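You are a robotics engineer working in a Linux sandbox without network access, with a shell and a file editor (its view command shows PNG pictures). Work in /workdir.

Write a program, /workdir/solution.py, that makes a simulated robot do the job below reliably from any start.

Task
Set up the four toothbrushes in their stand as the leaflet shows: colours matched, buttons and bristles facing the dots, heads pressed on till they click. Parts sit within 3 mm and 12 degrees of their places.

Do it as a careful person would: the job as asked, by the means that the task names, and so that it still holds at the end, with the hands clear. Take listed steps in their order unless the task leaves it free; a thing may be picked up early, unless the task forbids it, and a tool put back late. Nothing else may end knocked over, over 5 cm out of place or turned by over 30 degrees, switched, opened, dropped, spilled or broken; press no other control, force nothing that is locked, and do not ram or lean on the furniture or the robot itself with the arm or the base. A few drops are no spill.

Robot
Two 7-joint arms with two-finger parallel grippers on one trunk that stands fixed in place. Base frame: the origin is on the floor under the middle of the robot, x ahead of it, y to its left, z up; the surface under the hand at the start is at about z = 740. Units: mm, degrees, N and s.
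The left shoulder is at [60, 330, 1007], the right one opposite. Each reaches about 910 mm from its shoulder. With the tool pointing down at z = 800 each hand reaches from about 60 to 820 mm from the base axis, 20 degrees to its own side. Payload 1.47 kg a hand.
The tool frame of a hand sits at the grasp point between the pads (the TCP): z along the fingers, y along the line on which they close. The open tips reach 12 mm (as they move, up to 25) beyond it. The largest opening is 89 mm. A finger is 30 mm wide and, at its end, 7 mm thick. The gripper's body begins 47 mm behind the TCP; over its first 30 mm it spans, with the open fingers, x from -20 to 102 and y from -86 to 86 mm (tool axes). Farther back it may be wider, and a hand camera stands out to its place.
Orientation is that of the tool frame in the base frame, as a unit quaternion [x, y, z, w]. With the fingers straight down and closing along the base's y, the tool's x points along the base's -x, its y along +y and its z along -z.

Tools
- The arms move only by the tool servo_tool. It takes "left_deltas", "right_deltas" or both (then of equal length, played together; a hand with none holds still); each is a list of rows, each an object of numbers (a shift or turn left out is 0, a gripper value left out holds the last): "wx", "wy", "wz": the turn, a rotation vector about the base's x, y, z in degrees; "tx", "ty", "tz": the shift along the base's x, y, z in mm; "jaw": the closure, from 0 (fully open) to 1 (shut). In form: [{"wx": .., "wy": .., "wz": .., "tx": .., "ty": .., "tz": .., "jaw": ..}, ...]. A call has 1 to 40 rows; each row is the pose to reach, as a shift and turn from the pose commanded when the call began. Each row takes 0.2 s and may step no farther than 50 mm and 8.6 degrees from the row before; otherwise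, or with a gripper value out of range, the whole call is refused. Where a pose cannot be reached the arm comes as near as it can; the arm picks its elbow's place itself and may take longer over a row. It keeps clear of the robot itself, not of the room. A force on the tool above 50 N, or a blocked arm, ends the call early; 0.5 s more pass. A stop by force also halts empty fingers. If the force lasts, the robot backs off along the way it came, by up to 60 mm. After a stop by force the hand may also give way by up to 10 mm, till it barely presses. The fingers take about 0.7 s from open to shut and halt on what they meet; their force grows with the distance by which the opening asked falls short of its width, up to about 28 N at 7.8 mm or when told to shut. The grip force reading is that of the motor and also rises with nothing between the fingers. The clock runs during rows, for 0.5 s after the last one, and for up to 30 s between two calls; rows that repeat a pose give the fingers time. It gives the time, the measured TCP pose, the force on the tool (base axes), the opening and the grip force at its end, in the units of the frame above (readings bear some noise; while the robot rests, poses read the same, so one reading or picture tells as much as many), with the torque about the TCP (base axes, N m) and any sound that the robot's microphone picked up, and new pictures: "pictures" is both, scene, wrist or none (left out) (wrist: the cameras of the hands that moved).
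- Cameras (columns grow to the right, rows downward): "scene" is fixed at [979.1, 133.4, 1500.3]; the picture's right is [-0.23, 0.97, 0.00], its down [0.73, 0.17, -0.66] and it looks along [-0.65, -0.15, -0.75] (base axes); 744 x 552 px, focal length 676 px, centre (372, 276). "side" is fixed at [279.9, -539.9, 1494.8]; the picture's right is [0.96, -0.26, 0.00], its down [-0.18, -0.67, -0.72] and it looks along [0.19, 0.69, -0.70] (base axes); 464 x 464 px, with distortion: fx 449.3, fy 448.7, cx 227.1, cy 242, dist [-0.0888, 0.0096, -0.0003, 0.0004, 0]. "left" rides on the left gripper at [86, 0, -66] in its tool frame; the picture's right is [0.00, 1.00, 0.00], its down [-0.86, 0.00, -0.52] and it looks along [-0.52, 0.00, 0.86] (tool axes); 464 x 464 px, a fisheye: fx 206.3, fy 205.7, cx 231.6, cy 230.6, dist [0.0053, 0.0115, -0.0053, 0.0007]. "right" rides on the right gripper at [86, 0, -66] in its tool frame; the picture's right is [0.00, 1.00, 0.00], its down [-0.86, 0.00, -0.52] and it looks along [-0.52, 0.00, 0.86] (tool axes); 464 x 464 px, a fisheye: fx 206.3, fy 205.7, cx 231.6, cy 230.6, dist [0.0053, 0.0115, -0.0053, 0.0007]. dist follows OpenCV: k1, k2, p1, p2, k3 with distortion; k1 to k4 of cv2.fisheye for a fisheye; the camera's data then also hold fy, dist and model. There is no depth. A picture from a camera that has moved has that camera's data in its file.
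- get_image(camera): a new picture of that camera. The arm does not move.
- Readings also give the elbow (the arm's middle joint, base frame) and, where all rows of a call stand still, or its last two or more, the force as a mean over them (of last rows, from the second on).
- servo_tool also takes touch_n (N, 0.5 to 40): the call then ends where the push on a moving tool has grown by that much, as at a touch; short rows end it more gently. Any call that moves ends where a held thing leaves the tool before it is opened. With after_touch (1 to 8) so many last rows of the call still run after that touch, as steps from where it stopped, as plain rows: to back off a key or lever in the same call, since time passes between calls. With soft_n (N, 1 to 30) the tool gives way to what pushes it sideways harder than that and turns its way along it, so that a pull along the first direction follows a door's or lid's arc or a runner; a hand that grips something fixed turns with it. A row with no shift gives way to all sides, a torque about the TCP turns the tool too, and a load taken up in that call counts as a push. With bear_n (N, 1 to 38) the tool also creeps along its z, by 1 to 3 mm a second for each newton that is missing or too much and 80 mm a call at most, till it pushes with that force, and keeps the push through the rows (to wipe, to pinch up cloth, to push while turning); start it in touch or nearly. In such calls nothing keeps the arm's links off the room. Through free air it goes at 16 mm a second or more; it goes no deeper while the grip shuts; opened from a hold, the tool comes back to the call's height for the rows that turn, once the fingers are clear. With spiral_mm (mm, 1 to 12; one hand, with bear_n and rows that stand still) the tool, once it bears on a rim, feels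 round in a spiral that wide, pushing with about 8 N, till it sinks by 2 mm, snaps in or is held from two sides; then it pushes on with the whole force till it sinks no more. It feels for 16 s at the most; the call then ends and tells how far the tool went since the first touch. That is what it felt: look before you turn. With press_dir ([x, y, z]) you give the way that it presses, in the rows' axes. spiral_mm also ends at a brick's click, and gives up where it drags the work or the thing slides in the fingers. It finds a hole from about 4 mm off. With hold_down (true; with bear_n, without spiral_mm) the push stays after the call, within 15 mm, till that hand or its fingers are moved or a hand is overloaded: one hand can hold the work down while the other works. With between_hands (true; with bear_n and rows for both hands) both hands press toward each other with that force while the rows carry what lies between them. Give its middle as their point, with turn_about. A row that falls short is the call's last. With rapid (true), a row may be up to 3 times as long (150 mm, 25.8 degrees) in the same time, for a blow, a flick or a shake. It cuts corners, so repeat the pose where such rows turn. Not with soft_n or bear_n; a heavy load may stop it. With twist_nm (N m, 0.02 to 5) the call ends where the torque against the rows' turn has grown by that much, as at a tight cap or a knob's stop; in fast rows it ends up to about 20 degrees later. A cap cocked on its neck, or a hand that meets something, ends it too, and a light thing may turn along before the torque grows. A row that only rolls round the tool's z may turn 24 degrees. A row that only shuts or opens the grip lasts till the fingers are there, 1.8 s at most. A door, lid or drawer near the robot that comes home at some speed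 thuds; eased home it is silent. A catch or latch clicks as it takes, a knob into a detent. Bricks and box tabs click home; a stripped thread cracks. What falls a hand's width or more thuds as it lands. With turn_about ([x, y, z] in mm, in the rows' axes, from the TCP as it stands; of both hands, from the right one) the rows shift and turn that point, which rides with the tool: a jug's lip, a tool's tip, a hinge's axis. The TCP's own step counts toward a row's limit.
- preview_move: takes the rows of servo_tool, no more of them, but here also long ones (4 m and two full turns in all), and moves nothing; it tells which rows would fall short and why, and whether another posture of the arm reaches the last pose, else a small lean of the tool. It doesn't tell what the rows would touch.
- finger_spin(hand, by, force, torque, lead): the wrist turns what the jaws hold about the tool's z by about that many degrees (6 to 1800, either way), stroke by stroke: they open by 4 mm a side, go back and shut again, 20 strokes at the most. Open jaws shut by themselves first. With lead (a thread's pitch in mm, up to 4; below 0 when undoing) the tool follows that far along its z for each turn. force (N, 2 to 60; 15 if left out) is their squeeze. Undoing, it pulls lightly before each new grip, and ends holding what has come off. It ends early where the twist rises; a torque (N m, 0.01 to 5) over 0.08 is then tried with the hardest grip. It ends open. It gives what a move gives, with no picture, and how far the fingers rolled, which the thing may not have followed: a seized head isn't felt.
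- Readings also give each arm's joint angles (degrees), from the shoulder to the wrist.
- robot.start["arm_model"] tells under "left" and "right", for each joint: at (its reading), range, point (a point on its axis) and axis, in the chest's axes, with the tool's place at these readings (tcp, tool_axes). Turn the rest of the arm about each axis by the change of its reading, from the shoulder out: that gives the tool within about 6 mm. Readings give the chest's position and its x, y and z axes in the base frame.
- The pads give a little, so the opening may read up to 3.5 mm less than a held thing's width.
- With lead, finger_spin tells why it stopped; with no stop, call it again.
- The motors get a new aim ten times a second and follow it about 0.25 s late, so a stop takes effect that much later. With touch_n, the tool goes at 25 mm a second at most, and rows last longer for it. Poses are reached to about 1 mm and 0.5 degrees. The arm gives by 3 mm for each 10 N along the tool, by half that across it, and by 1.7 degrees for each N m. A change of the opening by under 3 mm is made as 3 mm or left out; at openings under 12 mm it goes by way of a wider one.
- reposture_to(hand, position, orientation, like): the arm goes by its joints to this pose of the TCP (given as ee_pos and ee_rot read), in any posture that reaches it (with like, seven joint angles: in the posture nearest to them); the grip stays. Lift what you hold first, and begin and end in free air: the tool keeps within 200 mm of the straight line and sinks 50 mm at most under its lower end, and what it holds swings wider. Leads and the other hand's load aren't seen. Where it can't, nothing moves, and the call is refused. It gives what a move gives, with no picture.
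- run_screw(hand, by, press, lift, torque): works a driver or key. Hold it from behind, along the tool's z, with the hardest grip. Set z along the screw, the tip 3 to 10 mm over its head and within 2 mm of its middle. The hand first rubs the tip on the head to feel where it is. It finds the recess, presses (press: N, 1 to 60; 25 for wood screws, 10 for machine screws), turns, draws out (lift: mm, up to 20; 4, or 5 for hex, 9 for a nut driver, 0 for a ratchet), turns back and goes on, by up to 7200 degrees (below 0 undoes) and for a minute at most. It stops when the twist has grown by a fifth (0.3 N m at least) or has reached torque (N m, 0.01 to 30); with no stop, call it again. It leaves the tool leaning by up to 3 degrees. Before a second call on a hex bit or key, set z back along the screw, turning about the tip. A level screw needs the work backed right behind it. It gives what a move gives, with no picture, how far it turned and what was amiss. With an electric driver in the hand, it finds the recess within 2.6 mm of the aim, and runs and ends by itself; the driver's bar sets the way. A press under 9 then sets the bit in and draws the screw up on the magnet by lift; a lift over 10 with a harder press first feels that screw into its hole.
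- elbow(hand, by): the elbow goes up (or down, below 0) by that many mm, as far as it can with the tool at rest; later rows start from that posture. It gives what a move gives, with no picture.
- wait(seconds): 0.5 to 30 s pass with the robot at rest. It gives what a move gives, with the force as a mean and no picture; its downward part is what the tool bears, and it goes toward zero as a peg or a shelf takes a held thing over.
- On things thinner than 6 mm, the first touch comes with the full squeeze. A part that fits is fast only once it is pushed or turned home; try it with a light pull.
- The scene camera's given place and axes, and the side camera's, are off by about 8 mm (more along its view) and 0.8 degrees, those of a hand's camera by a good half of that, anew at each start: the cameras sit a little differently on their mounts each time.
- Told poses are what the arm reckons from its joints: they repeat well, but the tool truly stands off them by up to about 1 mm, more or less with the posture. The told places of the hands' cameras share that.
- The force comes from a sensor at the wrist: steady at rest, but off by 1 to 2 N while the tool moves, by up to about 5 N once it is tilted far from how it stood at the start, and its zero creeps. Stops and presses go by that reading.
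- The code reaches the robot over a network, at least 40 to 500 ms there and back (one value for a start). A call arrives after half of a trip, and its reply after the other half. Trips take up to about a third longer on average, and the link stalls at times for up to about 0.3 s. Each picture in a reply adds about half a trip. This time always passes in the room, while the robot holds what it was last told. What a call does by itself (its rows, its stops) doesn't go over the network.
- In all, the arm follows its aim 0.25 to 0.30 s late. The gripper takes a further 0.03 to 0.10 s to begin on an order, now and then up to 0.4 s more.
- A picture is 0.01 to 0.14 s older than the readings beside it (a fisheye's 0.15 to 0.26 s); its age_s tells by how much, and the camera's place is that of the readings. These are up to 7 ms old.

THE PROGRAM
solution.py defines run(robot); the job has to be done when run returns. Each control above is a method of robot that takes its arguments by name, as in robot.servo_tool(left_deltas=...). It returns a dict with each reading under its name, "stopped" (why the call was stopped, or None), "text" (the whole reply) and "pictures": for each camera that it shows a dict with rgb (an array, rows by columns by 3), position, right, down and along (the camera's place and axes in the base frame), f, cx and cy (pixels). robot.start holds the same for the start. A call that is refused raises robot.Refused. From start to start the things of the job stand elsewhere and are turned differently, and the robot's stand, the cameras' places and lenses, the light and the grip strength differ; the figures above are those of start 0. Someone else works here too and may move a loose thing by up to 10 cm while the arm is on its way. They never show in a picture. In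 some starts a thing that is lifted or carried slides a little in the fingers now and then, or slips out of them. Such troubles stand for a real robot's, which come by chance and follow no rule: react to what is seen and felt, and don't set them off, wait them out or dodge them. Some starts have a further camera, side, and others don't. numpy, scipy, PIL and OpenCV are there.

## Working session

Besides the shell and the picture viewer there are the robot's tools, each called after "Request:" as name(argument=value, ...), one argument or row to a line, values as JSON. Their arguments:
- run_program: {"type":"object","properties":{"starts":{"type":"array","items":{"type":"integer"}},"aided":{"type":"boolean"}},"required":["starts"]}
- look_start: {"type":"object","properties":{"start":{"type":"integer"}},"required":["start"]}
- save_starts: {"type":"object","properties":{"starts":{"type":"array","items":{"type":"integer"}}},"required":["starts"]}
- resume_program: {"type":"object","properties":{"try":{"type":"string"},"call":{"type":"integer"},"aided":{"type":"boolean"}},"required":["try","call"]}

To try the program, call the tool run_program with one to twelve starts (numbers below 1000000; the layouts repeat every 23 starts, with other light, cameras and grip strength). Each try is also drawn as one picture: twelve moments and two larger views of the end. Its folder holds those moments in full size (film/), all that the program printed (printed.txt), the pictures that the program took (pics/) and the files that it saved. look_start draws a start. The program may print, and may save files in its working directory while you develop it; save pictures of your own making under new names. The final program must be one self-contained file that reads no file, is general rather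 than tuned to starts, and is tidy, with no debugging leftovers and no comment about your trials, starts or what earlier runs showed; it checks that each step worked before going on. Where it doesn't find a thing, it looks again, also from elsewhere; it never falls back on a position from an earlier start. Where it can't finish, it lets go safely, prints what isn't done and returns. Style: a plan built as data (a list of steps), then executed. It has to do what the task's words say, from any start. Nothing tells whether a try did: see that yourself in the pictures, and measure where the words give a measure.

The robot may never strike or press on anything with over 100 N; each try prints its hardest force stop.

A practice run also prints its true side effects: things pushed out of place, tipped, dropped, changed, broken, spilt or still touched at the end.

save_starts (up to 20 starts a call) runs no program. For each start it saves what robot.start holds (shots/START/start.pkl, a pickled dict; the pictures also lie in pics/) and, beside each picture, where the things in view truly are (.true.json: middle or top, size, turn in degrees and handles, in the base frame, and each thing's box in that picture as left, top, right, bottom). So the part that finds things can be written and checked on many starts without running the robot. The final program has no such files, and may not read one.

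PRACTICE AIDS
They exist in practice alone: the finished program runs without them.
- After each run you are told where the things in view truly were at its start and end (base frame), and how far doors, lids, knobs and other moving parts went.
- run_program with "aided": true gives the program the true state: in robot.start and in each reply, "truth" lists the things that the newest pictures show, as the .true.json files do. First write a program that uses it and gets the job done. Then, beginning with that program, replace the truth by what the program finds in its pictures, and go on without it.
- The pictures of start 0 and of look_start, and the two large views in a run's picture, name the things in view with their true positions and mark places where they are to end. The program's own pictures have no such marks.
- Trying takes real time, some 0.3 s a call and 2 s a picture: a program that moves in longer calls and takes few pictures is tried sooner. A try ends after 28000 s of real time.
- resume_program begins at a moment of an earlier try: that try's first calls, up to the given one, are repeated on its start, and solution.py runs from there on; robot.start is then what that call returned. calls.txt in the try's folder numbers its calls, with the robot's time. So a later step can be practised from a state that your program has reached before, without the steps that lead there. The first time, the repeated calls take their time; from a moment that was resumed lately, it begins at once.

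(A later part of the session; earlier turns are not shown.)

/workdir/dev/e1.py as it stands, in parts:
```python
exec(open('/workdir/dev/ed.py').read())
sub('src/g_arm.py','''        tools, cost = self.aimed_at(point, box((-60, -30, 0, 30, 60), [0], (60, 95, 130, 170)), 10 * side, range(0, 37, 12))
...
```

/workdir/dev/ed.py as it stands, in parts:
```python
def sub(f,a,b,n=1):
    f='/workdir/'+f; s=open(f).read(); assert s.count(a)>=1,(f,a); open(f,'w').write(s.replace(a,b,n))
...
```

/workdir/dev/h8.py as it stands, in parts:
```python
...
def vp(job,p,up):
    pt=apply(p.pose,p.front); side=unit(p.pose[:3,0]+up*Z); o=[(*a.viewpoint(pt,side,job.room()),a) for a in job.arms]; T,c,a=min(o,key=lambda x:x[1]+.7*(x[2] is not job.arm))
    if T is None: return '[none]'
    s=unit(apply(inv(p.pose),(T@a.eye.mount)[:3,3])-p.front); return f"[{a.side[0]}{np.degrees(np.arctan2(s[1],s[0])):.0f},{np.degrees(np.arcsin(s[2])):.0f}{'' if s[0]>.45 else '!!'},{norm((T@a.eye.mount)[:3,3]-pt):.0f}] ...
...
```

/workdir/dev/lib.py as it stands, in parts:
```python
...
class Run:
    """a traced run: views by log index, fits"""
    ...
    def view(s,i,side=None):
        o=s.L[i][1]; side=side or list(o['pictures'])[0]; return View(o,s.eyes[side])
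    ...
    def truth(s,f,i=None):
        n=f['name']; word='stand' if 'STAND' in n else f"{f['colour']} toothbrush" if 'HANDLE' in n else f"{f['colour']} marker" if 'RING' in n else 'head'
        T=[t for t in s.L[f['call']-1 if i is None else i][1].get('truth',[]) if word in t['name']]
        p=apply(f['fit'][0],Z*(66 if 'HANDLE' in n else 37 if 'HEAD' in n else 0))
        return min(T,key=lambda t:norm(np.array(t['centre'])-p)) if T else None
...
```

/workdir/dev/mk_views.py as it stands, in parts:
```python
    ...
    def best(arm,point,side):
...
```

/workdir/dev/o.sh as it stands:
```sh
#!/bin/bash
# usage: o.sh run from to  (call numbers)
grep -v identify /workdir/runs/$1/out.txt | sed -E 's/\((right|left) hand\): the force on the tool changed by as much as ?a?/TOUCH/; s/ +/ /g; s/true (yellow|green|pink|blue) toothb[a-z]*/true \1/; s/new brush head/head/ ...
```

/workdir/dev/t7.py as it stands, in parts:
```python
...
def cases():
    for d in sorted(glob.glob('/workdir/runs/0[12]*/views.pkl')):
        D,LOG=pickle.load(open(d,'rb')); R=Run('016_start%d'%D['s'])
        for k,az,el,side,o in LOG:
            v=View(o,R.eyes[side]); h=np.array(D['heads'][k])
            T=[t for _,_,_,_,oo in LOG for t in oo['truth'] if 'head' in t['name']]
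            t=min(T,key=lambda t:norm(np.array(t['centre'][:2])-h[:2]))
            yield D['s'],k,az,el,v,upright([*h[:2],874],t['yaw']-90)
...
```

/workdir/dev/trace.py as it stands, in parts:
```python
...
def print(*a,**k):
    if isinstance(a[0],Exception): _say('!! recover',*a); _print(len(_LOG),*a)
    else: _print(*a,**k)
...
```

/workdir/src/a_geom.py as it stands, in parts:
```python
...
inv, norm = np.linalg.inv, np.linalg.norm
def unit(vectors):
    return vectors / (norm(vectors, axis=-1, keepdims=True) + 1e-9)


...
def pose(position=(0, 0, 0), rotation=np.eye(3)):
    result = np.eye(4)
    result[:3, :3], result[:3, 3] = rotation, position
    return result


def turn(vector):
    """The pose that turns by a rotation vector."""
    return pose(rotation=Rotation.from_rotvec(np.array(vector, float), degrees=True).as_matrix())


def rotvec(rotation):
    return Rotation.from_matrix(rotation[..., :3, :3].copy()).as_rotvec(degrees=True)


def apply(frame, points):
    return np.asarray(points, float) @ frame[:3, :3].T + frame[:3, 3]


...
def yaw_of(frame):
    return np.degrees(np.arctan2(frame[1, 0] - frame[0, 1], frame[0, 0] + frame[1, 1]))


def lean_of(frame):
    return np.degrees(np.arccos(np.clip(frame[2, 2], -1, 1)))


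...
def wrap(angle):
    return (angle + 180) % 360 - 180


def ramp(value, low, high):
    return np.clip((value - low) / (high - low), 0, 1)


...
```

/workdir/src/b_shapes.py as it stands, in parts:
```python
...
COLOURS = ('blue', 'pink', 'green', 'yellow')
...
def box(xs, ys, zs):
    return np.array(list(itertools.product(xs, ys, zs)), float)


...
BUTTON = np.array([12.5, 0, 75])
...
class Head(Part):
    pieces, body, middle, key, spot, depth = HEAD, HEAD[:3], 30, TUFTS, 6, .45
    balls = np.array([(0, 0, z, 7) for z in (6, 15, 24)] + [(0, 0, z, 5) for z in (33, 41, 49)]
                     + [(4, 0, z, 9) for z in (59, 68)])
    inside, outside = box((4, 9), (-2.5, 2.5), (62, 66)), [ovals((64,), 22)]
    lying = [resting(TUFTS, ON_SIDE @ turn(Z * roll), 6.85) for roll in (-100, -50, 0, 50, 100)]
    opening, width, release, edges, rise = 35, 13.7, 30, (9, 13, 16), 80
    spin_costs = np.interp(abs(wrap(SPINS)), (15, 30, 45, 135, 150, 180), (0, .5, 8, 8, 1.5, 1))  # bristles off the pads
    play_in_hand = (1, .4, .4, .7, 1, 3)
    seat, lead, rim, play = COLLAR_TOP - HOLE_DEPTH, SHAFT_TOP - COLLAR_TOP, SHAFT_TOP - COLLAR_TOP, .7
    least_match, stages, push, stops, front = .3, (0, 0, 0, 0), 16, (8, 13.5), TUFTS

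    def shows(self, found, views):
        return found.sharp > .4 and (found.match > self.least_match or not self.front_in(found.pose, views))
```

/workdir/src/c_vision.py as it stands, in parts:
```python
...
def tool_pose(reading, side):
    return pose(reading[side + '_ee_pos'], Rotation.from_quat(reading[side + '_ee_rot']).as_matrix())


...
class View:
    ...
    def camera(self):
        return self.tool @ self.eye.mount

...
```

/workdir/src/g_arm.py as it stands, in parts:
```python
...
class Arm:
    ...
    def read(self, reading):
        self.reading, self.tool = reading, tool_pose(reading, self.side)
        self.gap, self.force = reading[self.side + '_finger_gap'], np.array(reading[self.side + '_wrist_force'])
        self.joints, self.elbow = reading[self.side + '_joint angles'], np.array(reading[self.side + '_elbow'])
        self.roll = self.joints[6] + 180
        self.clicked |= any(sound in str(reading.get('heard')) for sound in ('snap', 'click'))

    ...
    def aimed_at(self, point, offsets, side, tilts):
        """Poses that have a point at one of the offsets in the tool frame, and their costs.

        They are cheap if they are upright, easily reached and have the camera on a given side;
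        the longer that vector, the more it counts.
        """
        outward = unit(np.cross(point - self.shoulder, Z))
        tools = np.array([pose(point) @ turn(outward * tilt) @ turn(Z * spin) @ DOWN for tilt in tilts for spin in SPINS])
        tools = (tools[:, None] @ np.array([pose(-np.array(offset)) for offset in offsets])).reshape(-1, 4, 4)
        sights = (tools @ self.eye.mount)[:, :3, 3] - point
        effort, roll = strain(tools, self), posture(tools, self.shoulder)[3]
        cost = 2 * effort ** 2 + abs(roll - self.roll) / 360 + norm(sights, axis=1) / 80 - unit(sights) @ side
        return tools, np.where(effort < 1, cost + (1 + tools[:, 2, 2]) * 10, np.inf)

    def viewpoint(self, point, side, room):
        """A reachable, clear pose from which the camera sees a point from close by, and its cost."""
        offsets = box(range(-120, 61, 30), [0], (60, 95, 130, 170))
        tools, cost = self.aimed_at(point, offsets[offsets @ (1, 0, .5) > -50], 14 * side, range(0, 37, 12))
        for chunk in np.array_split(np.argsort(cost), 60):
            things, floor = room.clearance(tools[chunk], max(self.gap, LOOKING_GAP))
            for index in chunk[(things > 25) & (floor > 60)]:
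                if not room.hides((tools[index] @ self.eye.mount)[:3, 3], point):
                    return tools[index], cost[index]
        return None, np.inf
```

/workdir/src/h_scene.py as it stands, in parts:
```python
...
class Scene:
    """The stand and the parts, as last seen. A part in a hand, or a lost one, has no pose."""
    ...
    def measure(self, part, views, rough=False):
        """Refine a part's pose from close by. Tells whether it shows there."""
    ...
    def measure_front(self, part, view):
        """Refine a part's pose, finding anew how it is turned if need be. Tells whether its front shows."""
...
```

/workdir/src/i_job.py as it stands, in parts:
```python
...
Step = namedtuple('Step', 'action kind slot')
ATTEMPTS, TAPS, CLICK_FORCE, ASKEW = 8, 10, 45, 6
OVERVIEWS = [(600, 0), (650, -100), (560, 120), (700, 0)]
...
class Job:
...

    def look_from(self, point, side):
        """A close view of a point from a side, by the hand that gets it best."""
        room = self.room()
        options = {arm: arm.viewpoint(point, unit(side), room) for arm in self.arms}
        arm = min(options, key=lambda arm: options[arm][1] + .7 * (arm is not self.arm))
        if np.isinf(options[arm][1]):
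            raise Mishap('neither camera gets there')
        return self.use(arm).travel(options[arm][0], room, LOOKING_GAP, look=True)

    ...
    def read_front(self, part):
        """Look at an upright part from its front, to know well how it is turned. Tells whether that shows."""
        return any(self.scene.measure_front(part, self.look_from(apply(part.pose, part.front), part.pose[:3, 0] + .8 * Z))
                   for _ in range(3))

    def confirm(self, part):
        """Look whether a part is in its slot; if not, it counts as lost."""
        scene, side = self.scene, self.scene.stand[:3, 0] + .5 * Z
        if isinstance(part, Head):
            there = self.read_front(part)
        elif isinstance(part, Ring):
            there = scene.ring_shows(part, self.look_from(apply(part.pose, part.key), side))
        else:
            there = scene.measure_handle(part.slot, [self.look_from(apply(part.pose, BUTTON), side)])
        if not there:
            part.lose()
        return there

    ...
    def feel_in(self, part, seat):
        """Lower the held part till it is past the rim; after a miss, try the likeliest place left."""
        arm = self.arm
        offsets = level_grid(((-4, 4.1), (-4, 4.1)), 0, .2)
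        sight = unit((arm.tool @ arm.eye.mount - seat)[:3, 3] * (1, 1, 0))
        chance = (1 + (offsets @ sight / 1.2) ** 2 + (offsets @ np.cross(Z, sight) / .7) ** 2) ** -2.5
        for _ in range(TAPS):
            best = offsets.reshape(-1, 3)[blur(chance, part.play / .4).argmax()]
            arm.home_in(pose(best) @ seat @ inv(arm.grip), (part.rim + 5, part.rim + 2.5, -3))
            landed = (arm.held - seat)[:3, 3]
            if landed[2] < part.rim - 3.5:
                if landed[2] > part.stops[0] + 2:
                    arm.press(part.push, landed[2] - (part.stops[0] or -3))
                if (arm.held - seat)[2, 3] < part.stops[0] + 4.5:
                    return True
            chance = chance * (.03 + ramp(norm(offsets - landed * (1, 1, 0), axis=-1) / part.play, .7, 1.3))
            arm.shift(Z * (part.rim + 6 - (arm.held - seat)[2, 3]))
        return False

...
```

View /workdir/v/a.png

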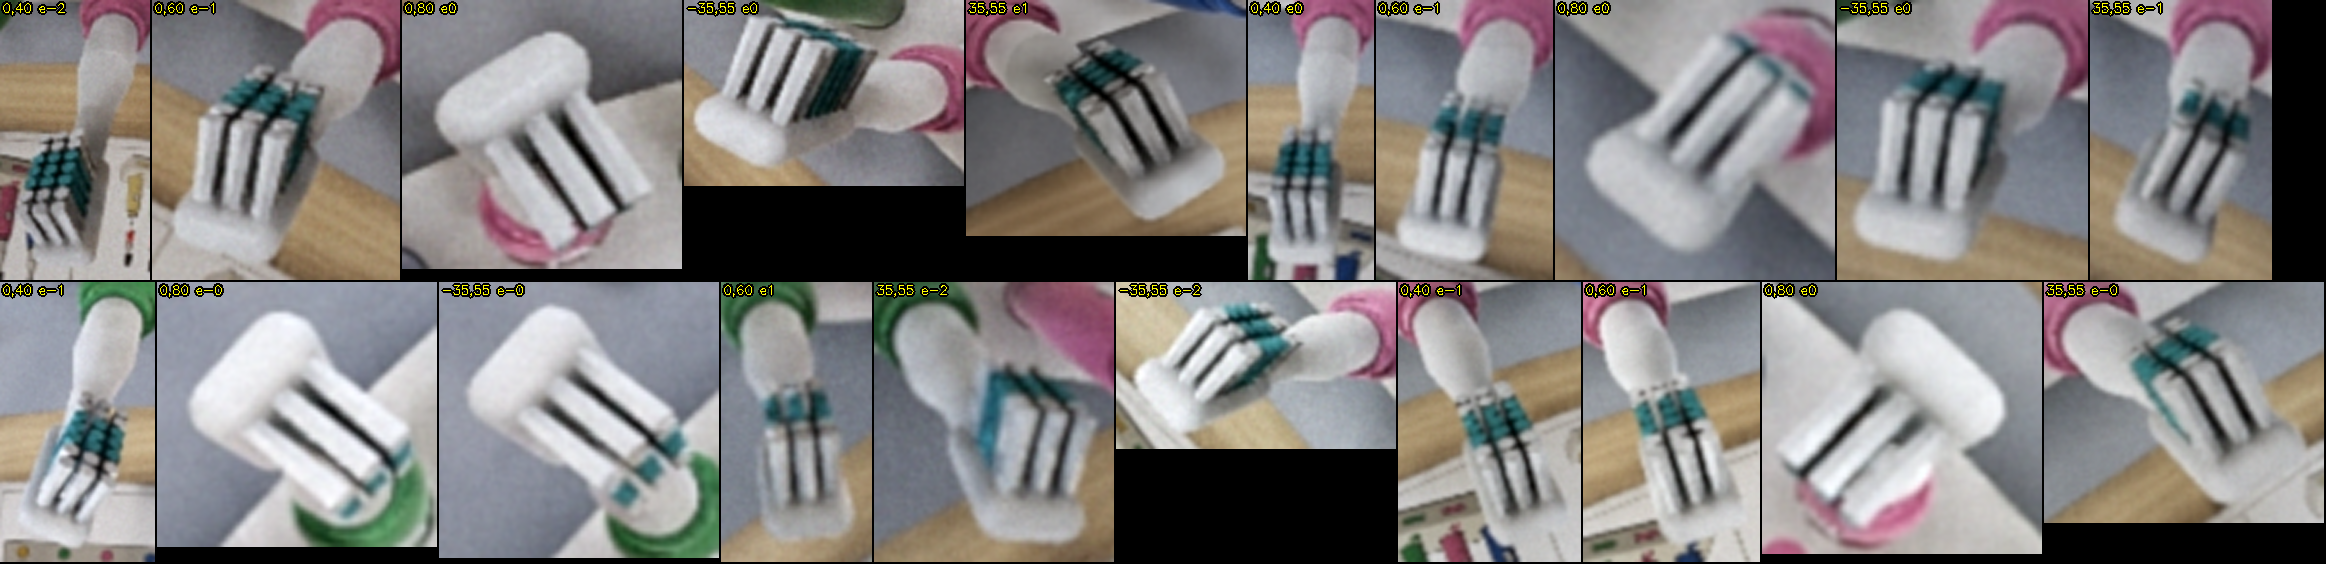

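```bash
cd /workdir && cat > dev/t8.py <<'EOF'
exec(open('/workdir/dev/t7.py').read().split("if __name__")[0])
rng=np.random.default_rng(0)
C=[c for c in cases() if c[2]==0 and c[3]<=60]
for shift,spin,rough in((1,8,0),(1,20,0),(2.5,10,0),(2.5,10,1),(4,10,1),(1,60,0),(1,140,0)):
    out=[]
    for s,k,az,el,v,tp in C:
        sc=Scene(pose((0,0,788)),COLOURS); H=sc.parts[-1]; a=rng.uniform(0,7)
        H.slot=None if rough else 0; H.pose=pose((shift*np.cos(a),shift*np.sin(a),0))@tp@turn(Z*spin*rng.choice([-1,1]))
        try: ok=sc.measure_front(H,v)
        except Mishap: out.append('L'); continue
        out.append('%d'%wrap(yaw_of(H.pose)-yaw_of(tp)) if ok else '-')
    print(shift,spin,rough,' '.join(out))
EOF
time python3 dev/t8.py; cat dev/hist.py; python3 dev/hist.py 016_start25 "blue toothbrush" | head -30
```

```text
1 8 0 - -2 0 0 0 -1 0 1 0 0 0 0 0 3 0 0 -2 0 - -1 -1 0 0 0 0 0 -2 -1 0 0 -1 -4
1 20 0 0 1 0 0 0 -1 0 0 0 -1 14 -1 0 5 1 0 -4 0 - 0 -8 0 0 0 -1 10 -2 -1 0 0 -1 0
2.5 10 0 0 -2 0 0 0 0 0 0 0 6 0 0 0 4 0 0 -3 0 - -1 -2 0 0 0 0 0 -3 -1 0 0 0 3
2.5 10 1 0 0 0 0 0 -1 0 0 0 0 0 0 0 0 0 0 -1 L - -1 -2 11 0 0 0 0 -1 -1 0 0 0 -1
4 10 1 -10 -15 0 0 L -1 -1 0 0 0 0 0 0 0 0 0 -1 0 L 0 L 0 L L -2 -12 -1 -1 -1 0 0 -4
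1 60 0 - 2 0 0 - -1 - 1 0 0 - 0 - 2 - 1 -3 - - -1 -2 0 - - -11 0 -2 -1 -3 -1 4 3
1 140 0 - -2 - 0 0 - 0 - -1 0 -1 0 0 5 1 - -1 - - 0 -1 - 0 0 0 -1 -3 -1 -1 -1 4 -
# truth history: print when any thing moved (not carried) - usage: hist.py run word
exec(open('/workdir/dev/lib.py').read())
R=Run(sys.argv[1]); word=sys.argv[2]; last={}
for i,(w,o) in enumerate(R.L):
    for t in o.get('truth') or []:
        if word in t['name']:
            k=t['name']; v=(np.array(t['centre']),t['yaw'],t['tilt'])
            if k not in last or norm(v[0]-last[k][0])>1.5 or abs(wrap(v[1]-last[k][1]))>2:
                print(i+1,w,k,t['centre'],t['yaw'],t['tilt'],t['foot_top_z']); last[k]=v
1 travel/use blue toothbrush handle [539.0, 126.0, 818.0] -71.0 0 [752.0, 884.0]
22 take/put blue toothbrush handle [539.0, 126.0, 854.0] -71.0 0 [788.0, 920.0]
23 travel/line_up blue toothbrush handle [691.0, 12.0, 885.0] -129.0 0 [819.0, 951.0]
24 line_up/give blue toothbrush handle [691.0, 11.0, 865.0] -129.0 1 [799.0, 931.0]
25 home_in/feel_in blue toothbrush handle [690.0, 12.0, 861.0] -129.0 1 [794.0, 927.0]
26 home_in/feel_in blue toothbrush handle [691.0, 11.0, 858.0] -129.0 1 [792.0, 925.0]
27 home_in/feel_in blue toothbrush handle [692.0, 12.0, 828.0] -127.0 1 [762.0, 894.0]
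149 press/feel_in blue toothbrush handle [692.0, 12.0, 830.0] -127.0 0 [764.0, 896.0]
150 let_go/give blue toothbrush handle [692.0, 12.0, 828.0] -126.0 0 [762.0, 894.0]
real	1m36.469s
user	1m32.475s
sys	0m0.420s
```

```bash
cd /workdir && grep -h yaws runs/016_*/printed.txt; grep -h taps runs/016_*/printed.txt; bash dev/o.sh 016_start25 15 28 | cut -c1-200
```

```text
yaws b3 p4 g-1 y-2 n-2 n-3 n0 n2
yaws b8 p0 g-1 y0 n1 n2 n-1 n3
yaws b-1 p1 g-1 y-1 n0 n1 n1 n0
yaws b-1 p2 g-2 y0 n1 n-1 n-1 n0
yaws b2 p1 g-1 y-1 n-3 n2 n2 n1
yaws b0 p0 g1 y0 n-1 n1 n5 n-1
yaws b0 p0 g2 y0 n4 n10 n2 n0
yaws b0 p1 g-1 y-1 n-3 n1 n3 n2
yaws b0 p0 g-3 y2 n0 n3 n0 n10
yaws b-4 p-1 g-3 y1 n6 n0 n3 n1
yaws b2 p5 g-2 y-1 n-4 n1 n1 n-4
yaws b1 p2 g-2 y-3 n1 n13 n0 n-5
taps Ha1 Ha1 Ha1 Ha1 Ri2 Ri1 Ri1 Ri5 He1 He1 He1 He1
taps Ha1 Ha1 Ha2 Ha1 Ri1 Ri1 Ri1 Ri1 He1 He1 He1 He1
taps Ha1 Ha1 Ha1 Ha1 Ri1 Ri2 Ri1 Ri1 He1 He1 He1 He1
taps Ha1 Ha1 Ha1 Ha1 Ri1 Ri1 Ri1 Ri1 He1 He1 He1 He1
taps Ha1 Ha1 Ha1 Ha1 Ri1 Ri2 Ri1 Ri1 He1 He1 He1 He1
taps Ha1 Ha1 Ha1 Ha1 Ri1 Ri1 Ri1 Ri1 He1 He1 He1 He1
taps Ha1 Ha1 Ha1 Ha1 Ri2 Ri1 Ri1 Ri1 He1 He1 He1 He1
taps Ha1 Ha1 Ha1 Ha1 Ri1 Ri1 Ri1 Ri1 He1 He1 He6 He2
taps Ha1 Ha1 Ha1 Ha1 Ri1 Ri1 Ri1 Ri1 He1 He1 He1 He1
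taps Ha1 Ha1 Ha1 Ha1 Ri1 Ri1 Ri1 Ri1 He10 He1 He1 He1
taps Ha1 Ha1 Ha1 Ha1 Ri1 Ri1 Ri1 Ri1 He8 He1 He1 He1
taps Ha1 Ha1 Ha1 Ha1 Ri1 Ri1 Ri1 Ri1 He1 He1 He1 He1
15 r t51 travel/look_at [660.6 -58.1 956.6 -0.3 0.0 -73.4] F[-0.4 -0.3 0.1] g44.8/0 
16 r t54 travel/look_at [507.8 -181.2 956.6 0.1 -0.2 -13.4] F[0.2 -0.2 0.0] g88.8/0 
 measure_stand STAND_TOP [633.8 -41.5 786.9] yaw137 lean0.0 d[0.5 0.7 -0.6][0.0 0.0 -0.8] m0.96 s0.98 true stand [634 -41] yaw137 tilt0 z[752 788]
== take blue handle slot 0
17 r t85 travel/look_from [517.3 113.9 883.8 8.3 -8.7 15.0] F[0.0 0.1 -0.5] g50.0/0 
 measure HANDLE [539.7 126.7 750.0] yaw-162 lean0.0 d[0.9 -0.0 0.9][0.0 0.0 -1.5] m0.96 s0.93 true blue [539 126] yaw-161 tilt0 z[752 884]
 front True
18 r t90 travel/close_on [542.1 120.6 925.0 15.2 4.9 -71.7] F[0.2 -0.1 0.0] g50.0/0 
 measure HANDLE [538.8 126.4 750.1] yaw-162 lean0.0 d[-0.0 0.1 -0.0][0.0 0.0 -0.0] m0.82 s0.88 true blue [539 126] yaw-161 tilt0 z[752 884]
19 r t91 close_on/take [541.0 120.1 917.3 15.2 5.1 -71.7] F[0.2 0.2 -0.1] g50.0/0 
20 r t94 close_on/take [541.0 119.2 863.2 15.2 5.1 -71.7] F[-0.2 0.0 0.0] g50.0/0 
 measure HANDLE [538.8 126.5 750.7] yaw-162 lean0.0 d[-0.0 -0.1 0.6][0.0 0.0 -0.0] m0.88 s0.88 true blue [539 126] yaw-161 tilt0 z[752 884]
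21 r t96 close_on/take [541.0 119.3 863.4 15.2 5.1 -71.7] F[0.1 -0.2 0.1] g20.8/28 
22 r t98 take/put [540.9 119.0 899.5 15.2 4.9 -71.7] F[-0.1 -0.5 -0.9] g20.8/28 held [538.8 126.2 786.8]
23 r t101 travel/line_up [685.8 5.9 931.8 11.8 -11.1 -132.6] F[0.0 0.2 -0.9] g20.8/28 held [691.6 11.4 819.1]
 measure_grip HANDLE [692.0 11.7 817.8] yaw137 lean0.3 d[0.8 -0.0 -1.4][0.0 -0.0 -0.0] m0.75 s0.86 true blue [691 12] yaw141 tilt0 z[819 951]
 measure_stand STAND_TOP [633.7 -41.4 787.8] yaw137 lean0.0 d[0.2 0.0 0.9][0.0 0.0 -0.1] m0.91 s0.95 true stand [634 -41] yaw137 tilt0 z[752 788]
24 r t103 line_up/give [685.5 5.1 911.9 11.7 -10.6 -132.7] F[0.2 0.1 -1.1] g20.8/28 held [690.7 11.0 797.8]
 measure_grip HANDLE [690.7 10.8 798.3] yaw137 lean0.4 d[0.9 0.0 -0.8][-0.0 0.0 -0.0] m0.73 s0.86 true blue [691 11] yaw141 tilt1 z[799 931]
 measure_stand STAND_TOP [634.0 -41.1 788.5] yaw137 lean0.0 d[0.0 -0.5 0.7][0.0 0.0 -0.0] m0.94 s0.97 true stand [634 -41] yaw137 tilt0 z[752 788]
 seat [691.5 12.0 762.5] cost 2.4 tilt 16 spin 270
25 r t104 home_in/feel_in [685.4 6.4 907.4 11.7 -10.6 -132.7] F[0.0 -0.2 -1.1] g20.8/28 held [690.6 12.3 793.9]
26 r t105 home_in/feel_in [686.1 5.4 905.4 11.7 -10.7 -132.7] F[0.3 0.1 -0.8] g20.8/28 held [691.6 11.4 791.9]
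27 r t108 home_in/feel_in [685.9 6.0 877.8 11.7 -10.7 -132.7] F[-0.2 0.1 0.2] g20.5/28 TOUCH held [691.4 12.0 764.3]
28 r t109 let_go/give [685.9 6.0 877.8 11.7 -10.7 -132.7] F[0.0 0.0 -0.1] g32.5/0 
```

```bash
cd /workdir && cat > dev/t9.py <<'EOF'
exec(open('/workdir/dev/lib.py').read())
for run in sys.argv[1:]:
    R=Run(os.path.basename(run)); out=''
    for f in R.fits:
        if f['name']!='HANDLE' or f['who']=='identify': continue
        t=R.truth(f)
        if not t or t['tilt']>5: continue
        w=R.L[f['call']-1][0]
        tag='F' if 'look_from' in w else 'g' if f['who']=='measure_grip' else 'h'
        e=wrap(yaw_of(f['fit'][0])-t['yaw']+90)
        v=R.view(f['views'][-1],f['side'][-1]); d=apply(inv(f['fit'][0]),v.camera[:3,3])-BUTTON; s=unit(d)
        out+=(' |' if tag=='F' else '')+' %s%+.0f'%(tag,e)+('[%.0f,%.0f,%.0f]'%(np.degrees(np.arctan2(s[1],s[0])),np.degrees(np.arcsin(s[2])),norm(d)) if tag=='F' else '')
    print(R.name[-2:],out)
EOF
python3 dev/t9.py runs/016_*
```

```text
24  | F-0[-6,45,157] h-0 h-0 g-3 g-3 | F+0[36,56,135] h+0 h+0 g-4 g-4 | F+1[5,52,180] h+1 h+1 g+1 g+1 | F+1[8,48,168] h+0 h+1 g+1 g+1
25  | F-1[3,46,157] h-1 h-1 g-4 g-4 | F-1[-22,56,180] h-1 h-1 g-0 g-0 | F+1[20,48,171] h+1 h+1 g+1 g+1 | F+0[1,48,169] h+0 h+0 g+0 g+0
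36  | F+1[-13,47,177] h+1 h+1 g+0 g+0 | F-0[9,43,224] h-0 h-0 g-0 g-0 | F+1[12,48,215] h+1 h+1 g+1 g+0 | F+1[7,48,167] h+1 h+1 g+1 g+1
37  | F+0[-10,47,185] h+0 h+0 g+1 g+0 | F-1[-22,38,171] h-1 h-1 g-0 g-0 | F+2[12,47,218] h+2 h+2 g+2 g+2 | F+1[7,47,170] h+1 h+1 g+2 g+2
38  | F-0[-2,46,152] h-0 h-0 g+0 g+0 | F-1[6,52,196] h-1 h-1 g-1 g-1 | F+1[15,40,202] h+1 h+1 g+2 g+2 | F+1[-4,46,181] h+1 h+1 g+1 g+1
39  | F+0[7,47,175] h-0 h+1 g+1 g+1 | F+0[12,48,176] h+0 h+0 g+0 g+0 | F-1[-24,39,176] h-1 h-1 | F+1[19,54,142] h+1 h+1 g+1 g+1 | F+0[1,47,175] h+0 h+0 g+0 g+0
40  | F+0[6,47,181] h+1 h+1 g+1 g+1 | F+1[10,46,183] h+1 h+1 g+1 g+1 | F+0[-23,45,209] h+0 h+0 g+0 g+0 | F+1[1,47,182] h+1 h+1 g+1 g+1
41  | F-0[2,45,156] h-1 h-0 g-0 g-0 | F+0[-26,42,198] h+0 h+0 g+1 g+0 | F+1[18,42,197] h+1 h+1 g+1 g+1 | F+0[-1,49,174] h-1 h+0 g+0 g+0
42  | F+1[9,48,182] h+1 h+1 | F-1[-8,46,178] h-1 h-1 g-1 g-1 | F+1[7,49,186] h+1 h+1 g+1 g+1 | F-0[5,37,175] h-0 h-0 g+1 g+1 | F+1[4,48,184] h+1 h+1 g+1 g+1
43  | F+0[10,47,178] h+0 h+0 g+1 g+1 | F+2[13,46,179] h+2 h+2 g+2 g+2 | F+0[11,41,175] h+0 h+0 g+1 g+1 | F-1[-9,47,173] h-1 h-1 | F+0[5,46,178] h+0 h+0 g+1 g+1
44  | F-0[-7,45,167] h-0 h-0 g-0 g-0 | F-0[13,41,214] h-0 h-0 g-1 g-0 | F+2[12,47,215] h+2 h+2 g+1 g+1 | F+1[8,47,167] h+1 h+1 g+1 g+1
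45  | F+1[4,47,169] h+1 h+1 g+0 g+0 | F+0[9,46,169] h+0 h+0 g+0 g+0 | F-0[32,68,125] | F-118[18,46,193] | F+148[-31,43,194] | F-1[-25,46,149] h-1 h-1 | F-2[-25,37,171] h-2 h-2 g-1 g-1 | F+0[-1,46,168] h+0 h+0 g+0 g+0
```

```bash
cd /workdir && cat > dev/taps.py <<'EOF'
# for multi-tap insertions: aimed offsets & estimated in-hand corrections
exec(open('/workdir/dev/lib.py').read())
for run in sys.argv[2:]:
    R=Run(os.path.basename(run))
    for kind,n,call,seat,grip,side in R.D['taps']:
        if n<int(sys.argv[1]): continue
        print(R.name,kind,n,'call',call,side,'seat',seat[:3,3])
        tool=tool_pose(R.L[call-1][1],side); cam=(tool@R.eyes[side].mount)[:3,3]; sight=unit((cam-seat[:3,3])*(1,1,0)); B=np.array([sight,np.cross(Z,sight)])
        for f in R.fits:
            if call-2<=f['call']<=call:
                d=inv(f['guess']@f['pivot'])@f['fit'][0]@f['pivot']; t=R.truth(f)
                print('   ',f['who'],f['name'],'foot',f['fit'][0][:3,3],'lean %.1f'%lean_of(f['fit'][0]),'d',d[:3,3],rotvec(d),'spread',f['fit'][1][:3],'m%.2f s%.2f'%f['fit'][2:],t and (t['centre'],t['tilt']))
        i=call; out=''
        while 'feel_in' in R.L[i][0] or 'press' in R.L[i][0]:
            w,o=R.L[i]; h=(tool_pose(o,side)@grip-seat)[:3,3]
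            if o['stopped'] or 'press' in w: out+=' (%.1f,%.1f z%.1f)'%(*B@h,h[2])
            i+=1
        print('   sight',sight[:2],out)
EOF
python3 dev/taps.py 4 runs/016_*
```

```text
016_start24 Ri 5 call 141 right seat [625.69 -13.89 864.94]
    measure_grip RING foot [623.43 -13.87 924.24] lean 0.1 d [-0.6  -0.01 -0.29] [ 0.  0. -0.] spread [0.31 0.14 0.34] m0.60 s0.85 ([623.0, -14.0, 926.0], 0)
    measure_handle SEATED_HANDLE foot [625.85 -14.14 760.8 ] lean 0.0 d [-0.63 -1.85  0.15] [ 0.  0. -0.] spread [0.25 0.28 0.61] m0.73 s0.73 ([625.0, -12.0, 828.0], 0)
    measure_grip RING foot [624.62 -14.32 902.52] lean 0.1 d [-0.25 -0.09 -0.21] [-0. -0.  0.] spread [0.36 0.15 0.35] m0.63 s0.83 ([624.0, -15.0, 904.0], 0)
    measure_handle SEATED_HANDLE foot [625.69 -13.89 760.94] lean 0.0 d [0.13 0.26 0.14] [ 0.  0. -0.] spread [0.21 0.23 0.5 ] m0.77 s0.79 ([625.0, -12.0, 828.0], 0)
   sight [-0.27  0.96]  (0.5,-0.7 z11.1) (-0.6,-0.3 z11.2) (0.7,0.0 z11.1) (-1.4,0.7 z11.0) (2.2,-0.2 z3.1) (2.5,-1.1 z3.3) (2.4,-0.2 z3.2) (2.6,-0.2 z3.2)
016_start41 He 6 call 203 left seat [527.82  62.59 873.15]
    measure_grip HEAD foot [528.39  60.85 925.79] lean 0.1 d [-1.08  0.01  0.42] [-0.06  0.19  0.34] spread [0.45 0.13 0.3 ] m0.00 s0.87 ([531.0, 65.0, 966.0], 0)
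    measure_handle RINGED_HANDLE foot [527.91  63.02 761.5 ] lean 0.0 d [ 1.55  1.68 -0.65] [0. 0. 0.] spread [0.29 0.18 0.43] m0.81 s0.83 ([529.0, 63.0, 828.0], 0)
    measure_grip HEAD foot [527.37  63.6  903.6 ] lean 0.0 d [-1.03 -0.01  0.44] [-0.11  0.27  0.59] spread [0.44 0.14 0.3 ] m0.00 s0.88 ([530.0, 68.0, 943.0], 0)
    measure_handle RINGED_HANDLE foot [527.82  62.59 761.15] lean 0.0 d [-0.41 -0.16 -0.35] [0. 0. 0.] spread [0.23 0.14 0.32] m0.83 s0.86 ([529.0, 63.0, 828.0], 0)
   sight [0.05 1.  ]  (-0.0,-0.8 z18.6) (-0.4,-0.3 z18.8) (0.4,-0.4 z18.7) (0.3,-0.1 z18.8) (-0.0,0.1 z18.6) (-1.6,0.2 z12.5) (-1.6,-0.6 z12.3) (-1.9,-0.9 z11.5) (-1.1,0.3 z5.2) (-1.2,0.7 z5.2)
016_start43 He 10 call 153 right seat [ 662.92 -195.29  873.23]
    measure_grip HEAD foot [ 661.4  -195.08  924.12] lean 1.4 d [-1.73  0.25  0.33] [ 1.52 -0.52  0.17] spread [0.49 0.15 0.36] m-0.41 s0.76 ([664.0, -196.0, 965.0], 1)
    measure_handle RINGED_HANDLE foot [ 662.52 -195.33  760.52] lean 0.0 d [-0.2  -0.16  0.47] [ 0.  0. -0.] spread [0.32 0.2  0.55] m0.74 s0.89 ([663.0, -195.0, 828.0], 0)
    measure_grip HEAD foot [ 663.28 -195.94  902.38] lean 1.6 d [-1.17  0.22  0.26] [ 0.06 -0.02  1.99] spread [0.53 0.14 0.34] m0.27 s0.66 ([666.0, -195.0, 943.0], 2)
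    measure_handle RINGED_HANDLE foot [ 662.92 -195.29  761.23] lean 0.0 d [-0.34  0.2   0.71] [ 0.  0. -0.] spread [0.27 0.16 0.45] m0.76 s0.91 ([663.0, -195.0, 828.0], 0)
   sight [0.99 0.16]  (-0.0,0.4 z17.3) (0.7,-0.3 z17.4) (-0.4,-0.5 z17.3) (-0.7,0.5 z17.1) (1.8,0.4 z17.3) (-1.2,-0.1 z17.1) (1.0,1.1 z17.1) (1.7,-1.1 z17.2) (0.4,-1.5 z17.1) (-1.5,0.7 z10.8) (-1.0,0.4 z10.7) (-0.6,1.3 z9.5) (-2.1,0.3 z4.1) (-1.7,-0.7 z5.3)
016_start44 He 8 call 155 right seat [ 613.42 -103.18  872.76]
    measure_grip HEAD foot [ 613.95 -106.77  925.36] lean 1.7 d [ 0.22 -2.3   0.1 ] [-1.76 -0.21  7.5 ] spread [0.31 0.1  0.29] m0.87 s0.72 ([615.0, -103.0, 964.0], 0)
    measure_handle RINGED_HANDLE foot [ 613.65 -103.11  761.12] lean 0.0 d [ 0.28  0.05 -0.14] [0. 0. 0.] spread [0.24 0.15 0.57] m0.76 s0.83 ([614.0, -103.0, 828.0], 0)
    measure_grip HEAD foot [ 613.65 -104.18  903.15] lean 0.7 d [ 0.6  -2.29 -0.  ] [-2.16 -0.78  5.9 ] spread [0.34 0.11 0.29] m0.90 s0.72 ([615.0, -101.0, 942.0], 1)
    measure_handle RINGED_HANDLE foot [ 613.42 -103.18  760.76] lean 0.0 d [-0.21  0.11 -0.36] [0. 0. 0.] spread [0.19 0.12 0.46] m0.78 s0.86 ([614.0, -103.0, 828.0], 0)
   sight [0.97 0.24]  (0.4,-0.3 z20.5) (-0.2,0.6 z20.3) (-0.4,-0.6 z20.3) (-0.6,0.2 z20.5) (1.5,0.2 z20.1) (-1.5,-0.0 z20.3) (0.8,0.6 z20.0) (1.0,-0.5 z13.6) (1.8,-1.2 z13.8) (1.8,-0.4 z12.8) (1.2,-1.0 z7.1) (0.7,-1.7 z7.9)
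```

```bash
cd /workdir && cat > dev/taps2.py <<'EOF'
exec(open('/workdir/dev/lib.py').read())
K=dict(Ha=Handle,Ri=Ring,He=Head)
for run in sys.argv[1:]:
    R=Run(os.path.basename(run))
    for kind,n,call,seat,grip,side in R.D['taps']:
        if n<2: continue
        P=K[kind]; tool=tool_pose(R.L[call-1][1],side)
        i=call; pts=[]
        while i<len(R.L) and ('feel_in' in R.L[i][0] or 'press' in R.L[i][0]):
            w,o=R.L[i]; t=tool_pose(o,side); h=(t@grip-seat)[:3,3]
            if 'home_in' in w and (o['stopped'] or h[2]<P.rim-4): pts.append(h); tl=t
            i+=1
        if not pts: continue
        d=(tl@R.eyes[side].mount-tl@grip)[:3,3]; sight=unit(d*(1,1,0)); B=np.array([sight,np.cross(Z,sight)]); cot=norm(d[:2])/d[2]
        print(R.name[:3],R.name[-2:],kind,n,'dz %.1f cot %.2f pred %.1f'%(pts[0][2]-P.rim,cot,(pts[0][2]-P.rim)*cot),'first (%.1f,%.1f)'%tuple(B@pts[0]),'last (%.1f,%.1f z%.1f)'%(*B@pts[-1],pts[-1][2]))
EOF
python3 dev/taps2.py runs/015_* runs/016_*
```

```text
015 t1 He 6 dz -6.8 cot 0.71 pred -4.8 first (0.5,0.3) last (-0.8,0.7 z11.9)
015 10 Ri 4 dz 3.5 cot 0.72 pred 2.5 first (0.2,-0.5) last (1.2,0.6 z3.5)
015 10 Ri 8 dz -2.9 cot 1.00 pred -2.9 first (-1.1,-0.7) last (-2.9,-0.5 z2.0)
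015 11 He 2 dz -2.0 cot 0.85 pred -1.7 first (0.3,-0.1) last (-0.6,-0.1 z12.9)
015 12 He 3 dz -1.5 cot 1.19 pred -1.8 first (-0.1,-0.3) last (-0.2,0.0 z11.8)
015 12 He 2 dz -2.1 cot 0.48 pred -1.0 first (0.5,-0.2) last (-0.6,0.6 z12.9)
015 12 He 5 dz 0.3 cot 0.68 pred 0.2 first (-0.1,0.4) last (1.2,-0.6 z5.9)
015 t2 Ha 10 dz -4.8 cot 0.40 pred -1.9 first (0.6,0.9) last (2.9,2.0 z20.0)
015 t3 Ri 2 dz -1.4 cot 1.00 pred -1.4 first (0.6,-0.5) last (-0.6,-0.1 z-0.9)
015 t3 He 4 dz -2.0 cot 1.03 pred -2.0 first (0.9,-0.0) last (-1.1,0.0 z11.1)
015 t4 Ha 10 dz -2.8 cot 0.47 pred -1.3 first (0.4,-0.0) last (1.3,-2.0 z26.1)
015 t5 He 2 dz -1.5 cot 0.92 pred -1.4 first (0.0,0.9) last (0.4,0.0 z11.3)
015 t6 Ha 2 dz -3.2 cot 0.48 pred -1.5 first (0.3,0.4) last (-0.8,0.1 z0.2)
015 t9 He 4 dz 0.4 cot 0.90 pred 0.3 first (-0.1,0.6) last (-1.1,0.2 z14.1)
015 t9 He 10 dz 0.2 cot 1.47 pred 0.2 first (0.0,0.0) last (1.2,-1.6 z19.8)
015 t9 He 10 dz -2.3 cot 1.51 pred -3.5 first (-0.4,0.6) last (1.2,0.4 z17.6)
016 24 Ri 2 dz 2.8 cot 1.57 pred 4.3 first (-0.3,-0.5) last (1.1,-0.4 z2.6)
016 24 Ri 5 dz 3.1 cot 0.91 pred 2.8 first (0.5,-0.7) last (2.2,-0.2 z3.1)
016 25 Ha 2 dz -3.5 cot 0.58 pred -2.0 first (0.1,0.2) last (-2.6,-0.2 z-0.3)
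016 36 Ri 2 dz -1.8 cot 1.21 pred -2.2 first (0.5,0.2) last (-0.9,-0.1 z-1.9)
016 38 Ri 2 dz -2.5 cot 0.89 pred -2.2 first (0.7,0.0) last (-0.5,0.3 z-2.8)
016 40 Ri 2 dz -1.9 cot 0.91 pred -1.8 first (0.6,0.5) last (-0.2,-0.5 z-1.1)
016 41 He 6 dz -1.4 cot 1.40 pred -2.0 first (-0.0,-0.8) last (-1.6,0.2 z12.5)
016 41 He 2 dz -0.4 cot 1.91 pred -0.7 first (0.4,-0.5) last (-0.4,-0.4 z14.1)
016 43 He 10 dz -2.7 cot 0.86 pred -2.3 first (-0.1,0.4) last (-1.5,0.6 z10.8)
016 44 He 8 dz 0.5 cot 0.67 pred 0.3 first (0.4,-0.3) last (1.0,-0.6 z13.6)
```

```bash
cd /workdir && cp -r src src_v31 && cat > /tmp/e.py <<'EOF'
exec(open('/workdir/dev/ed.py').read())
sub('g_arm','''        cost = 2 * effort ** 2 + abs(roll - self.roll) / 360 + norm(sights, axis=1) / 80 - unit(sights) @ side
''','''        cost = 2 * effort ** 2 + abs(roll - self.roll) / 360 - unit(sights) @ side
''')
sub('g_arm','''    def viewpoint(self, point, side, room):
        """A reachable, clear pose from which the camera sees a point from close by, and its cost."""
        offsets = box(range(-120, 61, 30), [0], (60, 95, 130, 170))
        tools, cost = self.aimed_at(point, offsets[offsets @ (1, 0, .5) > -50], 14 * side, range(0, 37, 12))
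''','''    def viewpoint(self, point, lookout, room):
        """A reachable, clear pose with the camera about that far from a point and seeing it, and its cost."""
        offsets = box(range(-120, 91, 30), [0], (10, 35, 60, 95, 130, 170))
        offsets = offsets[(offsets @ (1, 0, .5) > -50) & (offsets @ (1, 0, 1.5) > 40)]
        tools, cost = self.aimed_at(point, offsets, 14 * unit(lookout), range(0, 37, 12))
        cost += 2.5 * abs(norm((tools @ self.eye.mount)[:, :3, 3] - point, axis=1) / norm(lookout) - 1)
''')
sub('i_job','''    def look_from(self, point, side):
        """A close view of a point from a side, by the hand that gets it best."""
        room = self.room()
        options = {arm: arm.viewpoint(point, unit(side), room) for arm in self.arms}
''','''    def look_from(self, point, lookout):
        """A view of a point from about that far off it, by the hand that gets it best."""
        room = self.room()
        options = {arm: arm.viewpoint(point, lookout, room) for arm in self.arms}
''')
sub('i_job','''        return any(self.scene.measure_front(part, self.look_from(apply(part.pose, part.front), part.pose[:3, 0] + .8 * Z))
                   for _ in range(3))
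''','''        def front_view(ahead, above):
            return self.look_from(apply(part.pose, part.front), ahead * part.pose[:3, 0] + above * Z)

        shows = any(self.scene.measure_front(part, front_view(115, 95)) for _ in range(3))
        if shows and isinstance(part, Head):
            close_up = front_view(45, 58)
            for _ in range(2):
                self.scene.measure(part, [close_up])
        return shows
''')
sub('i_job','''self.scene.stand[:3, 0] + .5 * Z''','''130 * self.scene.stand[:3, 0] + 65 * Z''')
sub('i_job','''        """Lower the held part till it is past the rim; after a miss, try the likeliest place left."""
''','''        """Lower the held part till it is past the rim; after a miss, try the likeliest place left.

        The camera judges worst along its sight, so the height of a miss tells which way the part is off.
        """
''')
sub('i_job','''        chance = (1 + (offsets @ sight / 1.2) ** 2 + (offsets @ np.cross(Z, sight) / .7) ** 2) ** -2.5
        for _ in range(TAPS):
''','''        untried, misses = 1, []
        for _ in range(TAPS):
            ahead = np.clip(.7 * (max(misses) - part.rim + .4), -2.5, 2.5) if misses else 0
            chance = untried * (1 + ((offsets @ sight - ahead) / 1.1) ** 2 + (offsets @ np.cross(Z, sight) / .7) ** 2) ** -2.5
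''')
sub('i_job','''            chance = chance * (.03 + ramp(norm(offsets - landed * (1, 1, 0), axis=-1) / part.play, .7, 1.3))
''','''            untried = untried * (.03 + ramp(norm(offsets - landed * (1, 1, 0), axis=-1) / part.play, .7, 1.3))
            misses.append(landed[2])
''')
sub('i_job','8, 10, 45, 6','8, 14, 45, 6')
sub('b_shapes','play_in_hand = (1, .4, .4, .7, 1, 3)','play_in_hand = (1, .4, .4, .7, 1, 1.5)')
EOF
cat dev/ed.py; python3 /tmp/e.py; cat dev/h8.py
```

```text
def sub(f,a,b,n=1):
    f='/workdir/'+f; s=open(f).read(); assert s.count(a)>=1,(f,a); open(f,'w').write(s.replace(a,b,n))
def between(f,a,b,new):
    f='/workdir/'+f; s=open(f).read(); i=s.index(a); j=s.index(b,i) if b else len(s); open(f,'w').write(s[:i]+new+s[j:])
# offline: grasp choice + viewpoints for all layouts, from the true places
exec(open('dev/lib.py').read())
sys.path.insert(0,'dev'); from layouts import layout
class Rb: pass
def world(s):
    r=Rb(); r.start=pickle.load(open(f'shots/{s}/start.pkl','rb')); job=Job(r); L=layout(s)
    sc=job.scene=Scene(tpose([t for t in L if 'stand' in t['name']][0],788),list(COLOURS))
    for t in L:
        for w,K in(('handle',Handle),('ring',Ring),('head',Head)):
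            if w in t['name']:
                p=[p for p in sc.parts if type(p) is K and p.pose is None and (K is Head or p.colour==t['name'].split()[0])][0]; p.pose=tpose(t)
    sc.find=lambda *a:0; sc.find_supplied([]); return job
def vp(job,p,up):
    pt=apply(p.pose,p.front); side=unit(p.pose[:3,0]+up*Z); o=[(*a.viewpoint(pt,side,job.room()),a) for a in job.arms]; T,c,a=min(o,key=lambda x:x[1]+.7*(x[2] is not job.arm))
    if T is None: return '[none]'
    s=unit(apply(inv(p.pose),(T@a.eye.mount)[:3,3])-p.front); return f"[{a.side[0]}{np.degrees(np.arctan2(s[1],s[0])):.0f},{np.degrees(np.arcsin(s[2])):.0f}{'' if s[0]>.45 else '!!'},{norm((T@a.eye.mount)[:3,3]-pt):.0f}]"
if __name__=='__main__':
  for s in map(int,sys.argv[1:]) if sys.argv[1:] else range(23):
    job=world(s); sc=job.scene; out=f'{s}:'
    for st in make_plan(sc):
        if st.action=='put':
            p=job.pick_part(st); out+=' '+(vp(job,p,.8) if p.keyed else ''); g=job.choose(p,st.slot); job.arm=g.arm
            out+=f"{g.arm.side[0]}{SPINS[g.spin]}/{180-lean_of(g.tool):.0f}"+('' if g.final else 'RELAY')+(f'!{g.cost:.0f}' if g.cost>12 else '')
            p.pose=sc.seat(p,st.slot); p.slot=st.slot
        elif st.action=='face': out+=vp(job,p,.8)
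    print(out)Traceback (most recent call last):
  File "/tmp/e.py", line 2, in <module>
    sub('g_arm','''        cost = 2 * effort ** 2 + abs(roll - self.roll) / 360 + norm(sights, axis=1) / 80 - unit(sights) @ side
    ~~~^^^^^^^^^^^^^^^^^^^^^^^^^^^^^^^^^^^^^^^^^^^^^^^^^^^^^^^^^^^^^^^^^^^^^^^^^^^^^^^^^^^^^^^^^^^^^^^^^^^^^^^^^^^^^^^^^^^^^^^^^^
    ''','''        cost = 2 * effort ** 2 + abs(roll - self.roll) / 360 - unit(sights) @ side
    ^^^^^^^^^^^^^^^^^^^^^^^^^^^^^^^^^^^^^^^^^^^^^^^^^^^^^^^^^^^^^^^^^^^^^^^^^^^^^^^^^^^^^^^^^
    ''')
    ^^^^
  File "<string>", line 2, in sub
FileNotFoundError: [Errno 2] No such file or directory: '/workdir/g_arm'
```

```bash
cd /workdir && cat > dev/ed.py <<'EOF'
def _p(f): return '/workdir/'+(f if '/' in f else 'src/%s.py'%f)
def sub(f,a,b,n=1):
    f=_p(f); s=open(f).read(); assert s.count(a)>=1,(f,a); open(f,'w').write(s.replace(a,b,n))
def between(f,a,b,new):
    f=_p(f); s=open(f).read(); i=s.index(a); j=s.index(b,i) if b else len(s); open(f,'w').write(s[:i]+new+s[j:])
EOF
sed -i 's/offsets = offsets\[(offsets @ (1, 0, .5) > -50) & (offsets @ (1, 0, 1.5) > 40)\]/offsets = offsets[offsets @ (1, 0, .5) > -50]/' /tmp/e.py && python3 /tmp/e.py && python3 - <<'EOF'
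exec(open('/workdir/dev/ed.py').read())
sub('dev/h8.py',"def vp(job,p,up):","def vp(job,p,ah,up):")
sub('dev/h8.py',"side=unit(p.pose[:3,0]+up*Z)","side=ah*p.pose[:3,0]+up*Z")
sub('dev/h8.py',"(vp(job,p,.8) if p.keyed else '')","((vp(job,p,115,95) if p.keyed else '')+(vp(job,p,45,58) if isinstance(p,Head) else ''))")
sub('dev/h8.py',"out+=vp(job,p,.8)","out+=vp(job,p,115,95)+vp(job,p,45,58)")
EOF
time python3 dev/h8.py 0 1 2 5 19 22
```

```text
0: [l8,41,153]l90/0 [l-27,47,171]l90/0 [r2,49,153]l90/0 [l-2,41,153]l90/0 l135/8 l15/0 l75/0 l60/0 [l3,41,153][l-12,71!!,80]l30/0[l9,46,152][l3,61,80] [l13,47,171][l-2,54,94]l150/8[l8,46,152][l-8,60,80] [l-2,41,153][l13,41,114]l30/16[l-4,45,152][l-10,61,80] [l3,41,153][l3,54,94]r330/8[r-2,46,153][r6,61,81]
1: [l3,41,154]r90/24 [l38,44,152]l270/24 [l4,55,138]l270/16 [l-7,41,154]l0/0 r75/16 r300/16 r195/8 r90/0 [l-10,34,154][r-31,70!!,81]r330/16[r17,49,140][r-4,63!!,95] [r8,47,172][r-22,53,95]r330/16[r22,57,155][r-25,65!!,95] [l-7,41,154][l8,41,115]l30/24!12[l8,42,154][l-12,58,94] [l-2,41,154][l-2,49,133]l30/16[l11,40,154][l-12,58,94]
2: [l-4,41,153]l180/8 [l-24,41,153]l180/8 [l11,55,137]l90/8 [l1,41,153]l90/0 r285/16 r315/8 r135/0 r135/8 [l-9,41,153][r-51,71!!,81]l195/16[r8,37,154][l9,67!!,76] [l1,47,171][l61,71!!,80]l210/16[r13,51,153][l5,67!!,76] [l6,41,153][r-8,54,95]r330/8[r14,41,154][r15,67!!,81] [r2,41,154][r17,61,116]l30/16[r14,41,154][l-3,75!!,76]
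5: [l4,41,154]l90/0 [l-31,47,172]l90/0 [l6,54,138]l90/0 [l-6,41,154]l90/0 l135/16 l135/8 r270/8 r135/0 [l-1,41,154][r-48,71!!,81]l210/8[r7,35,154][l7,77!!,76] [l9,34,178][l12,56,138]l90/0[r12,36,154][l1,77!!,76] [l14,47,172][l14,66!!,138]l255/8[r12,35,154][l-4,78!!,76] [l-6,41,154][l-6,49,133]l90/0[r19,41,154][r16,66!!,81]
19: [l9,47,172]r180/8 [r-7,47,153]r90/16 [r-12,38,155]r270/24 [r-27,41,155]r270/8 r210/0 r240/8 r270/8 r240/8 [r-17,41,155][r6,59,81]r330/8[r-17,41,155][r-18,61,81] [l-5,48,133][r51,70!!,81]r210/0[r-10,45,153][r18,68!!,76] [r-7,41,155][r-22,41,116]r330/16[r-9,45,153][r21,68!!,76] [r-32,41,155][r-49,70!!,81]r240/8!15[r-11,31,155][r11,48,81]
22: [l5,47,171]r180/16 [r4,46,153]l90/24 [l-25,47,152]l180/16 [l-0,41,153]l90/8 r285/8 r240/16 r270/16 r240/16 [r-5,41,154][r8,61,81]r330/8[r-12,46,153][r-0,49,81] [r5,48,172][r29,60!!,81]r150/16!13[r-14,32,154][r21,75!!,77] [l5,41,153][l5,54,94]l150/16[l3,38,171][l-21,76!!,76] [l-13,35,153][r-48,72!!,81]l150/16[l2,46,152][l-18,76!!,76]
real	1m2.921s
user	0m58.896s
sys	0m2.170s
```

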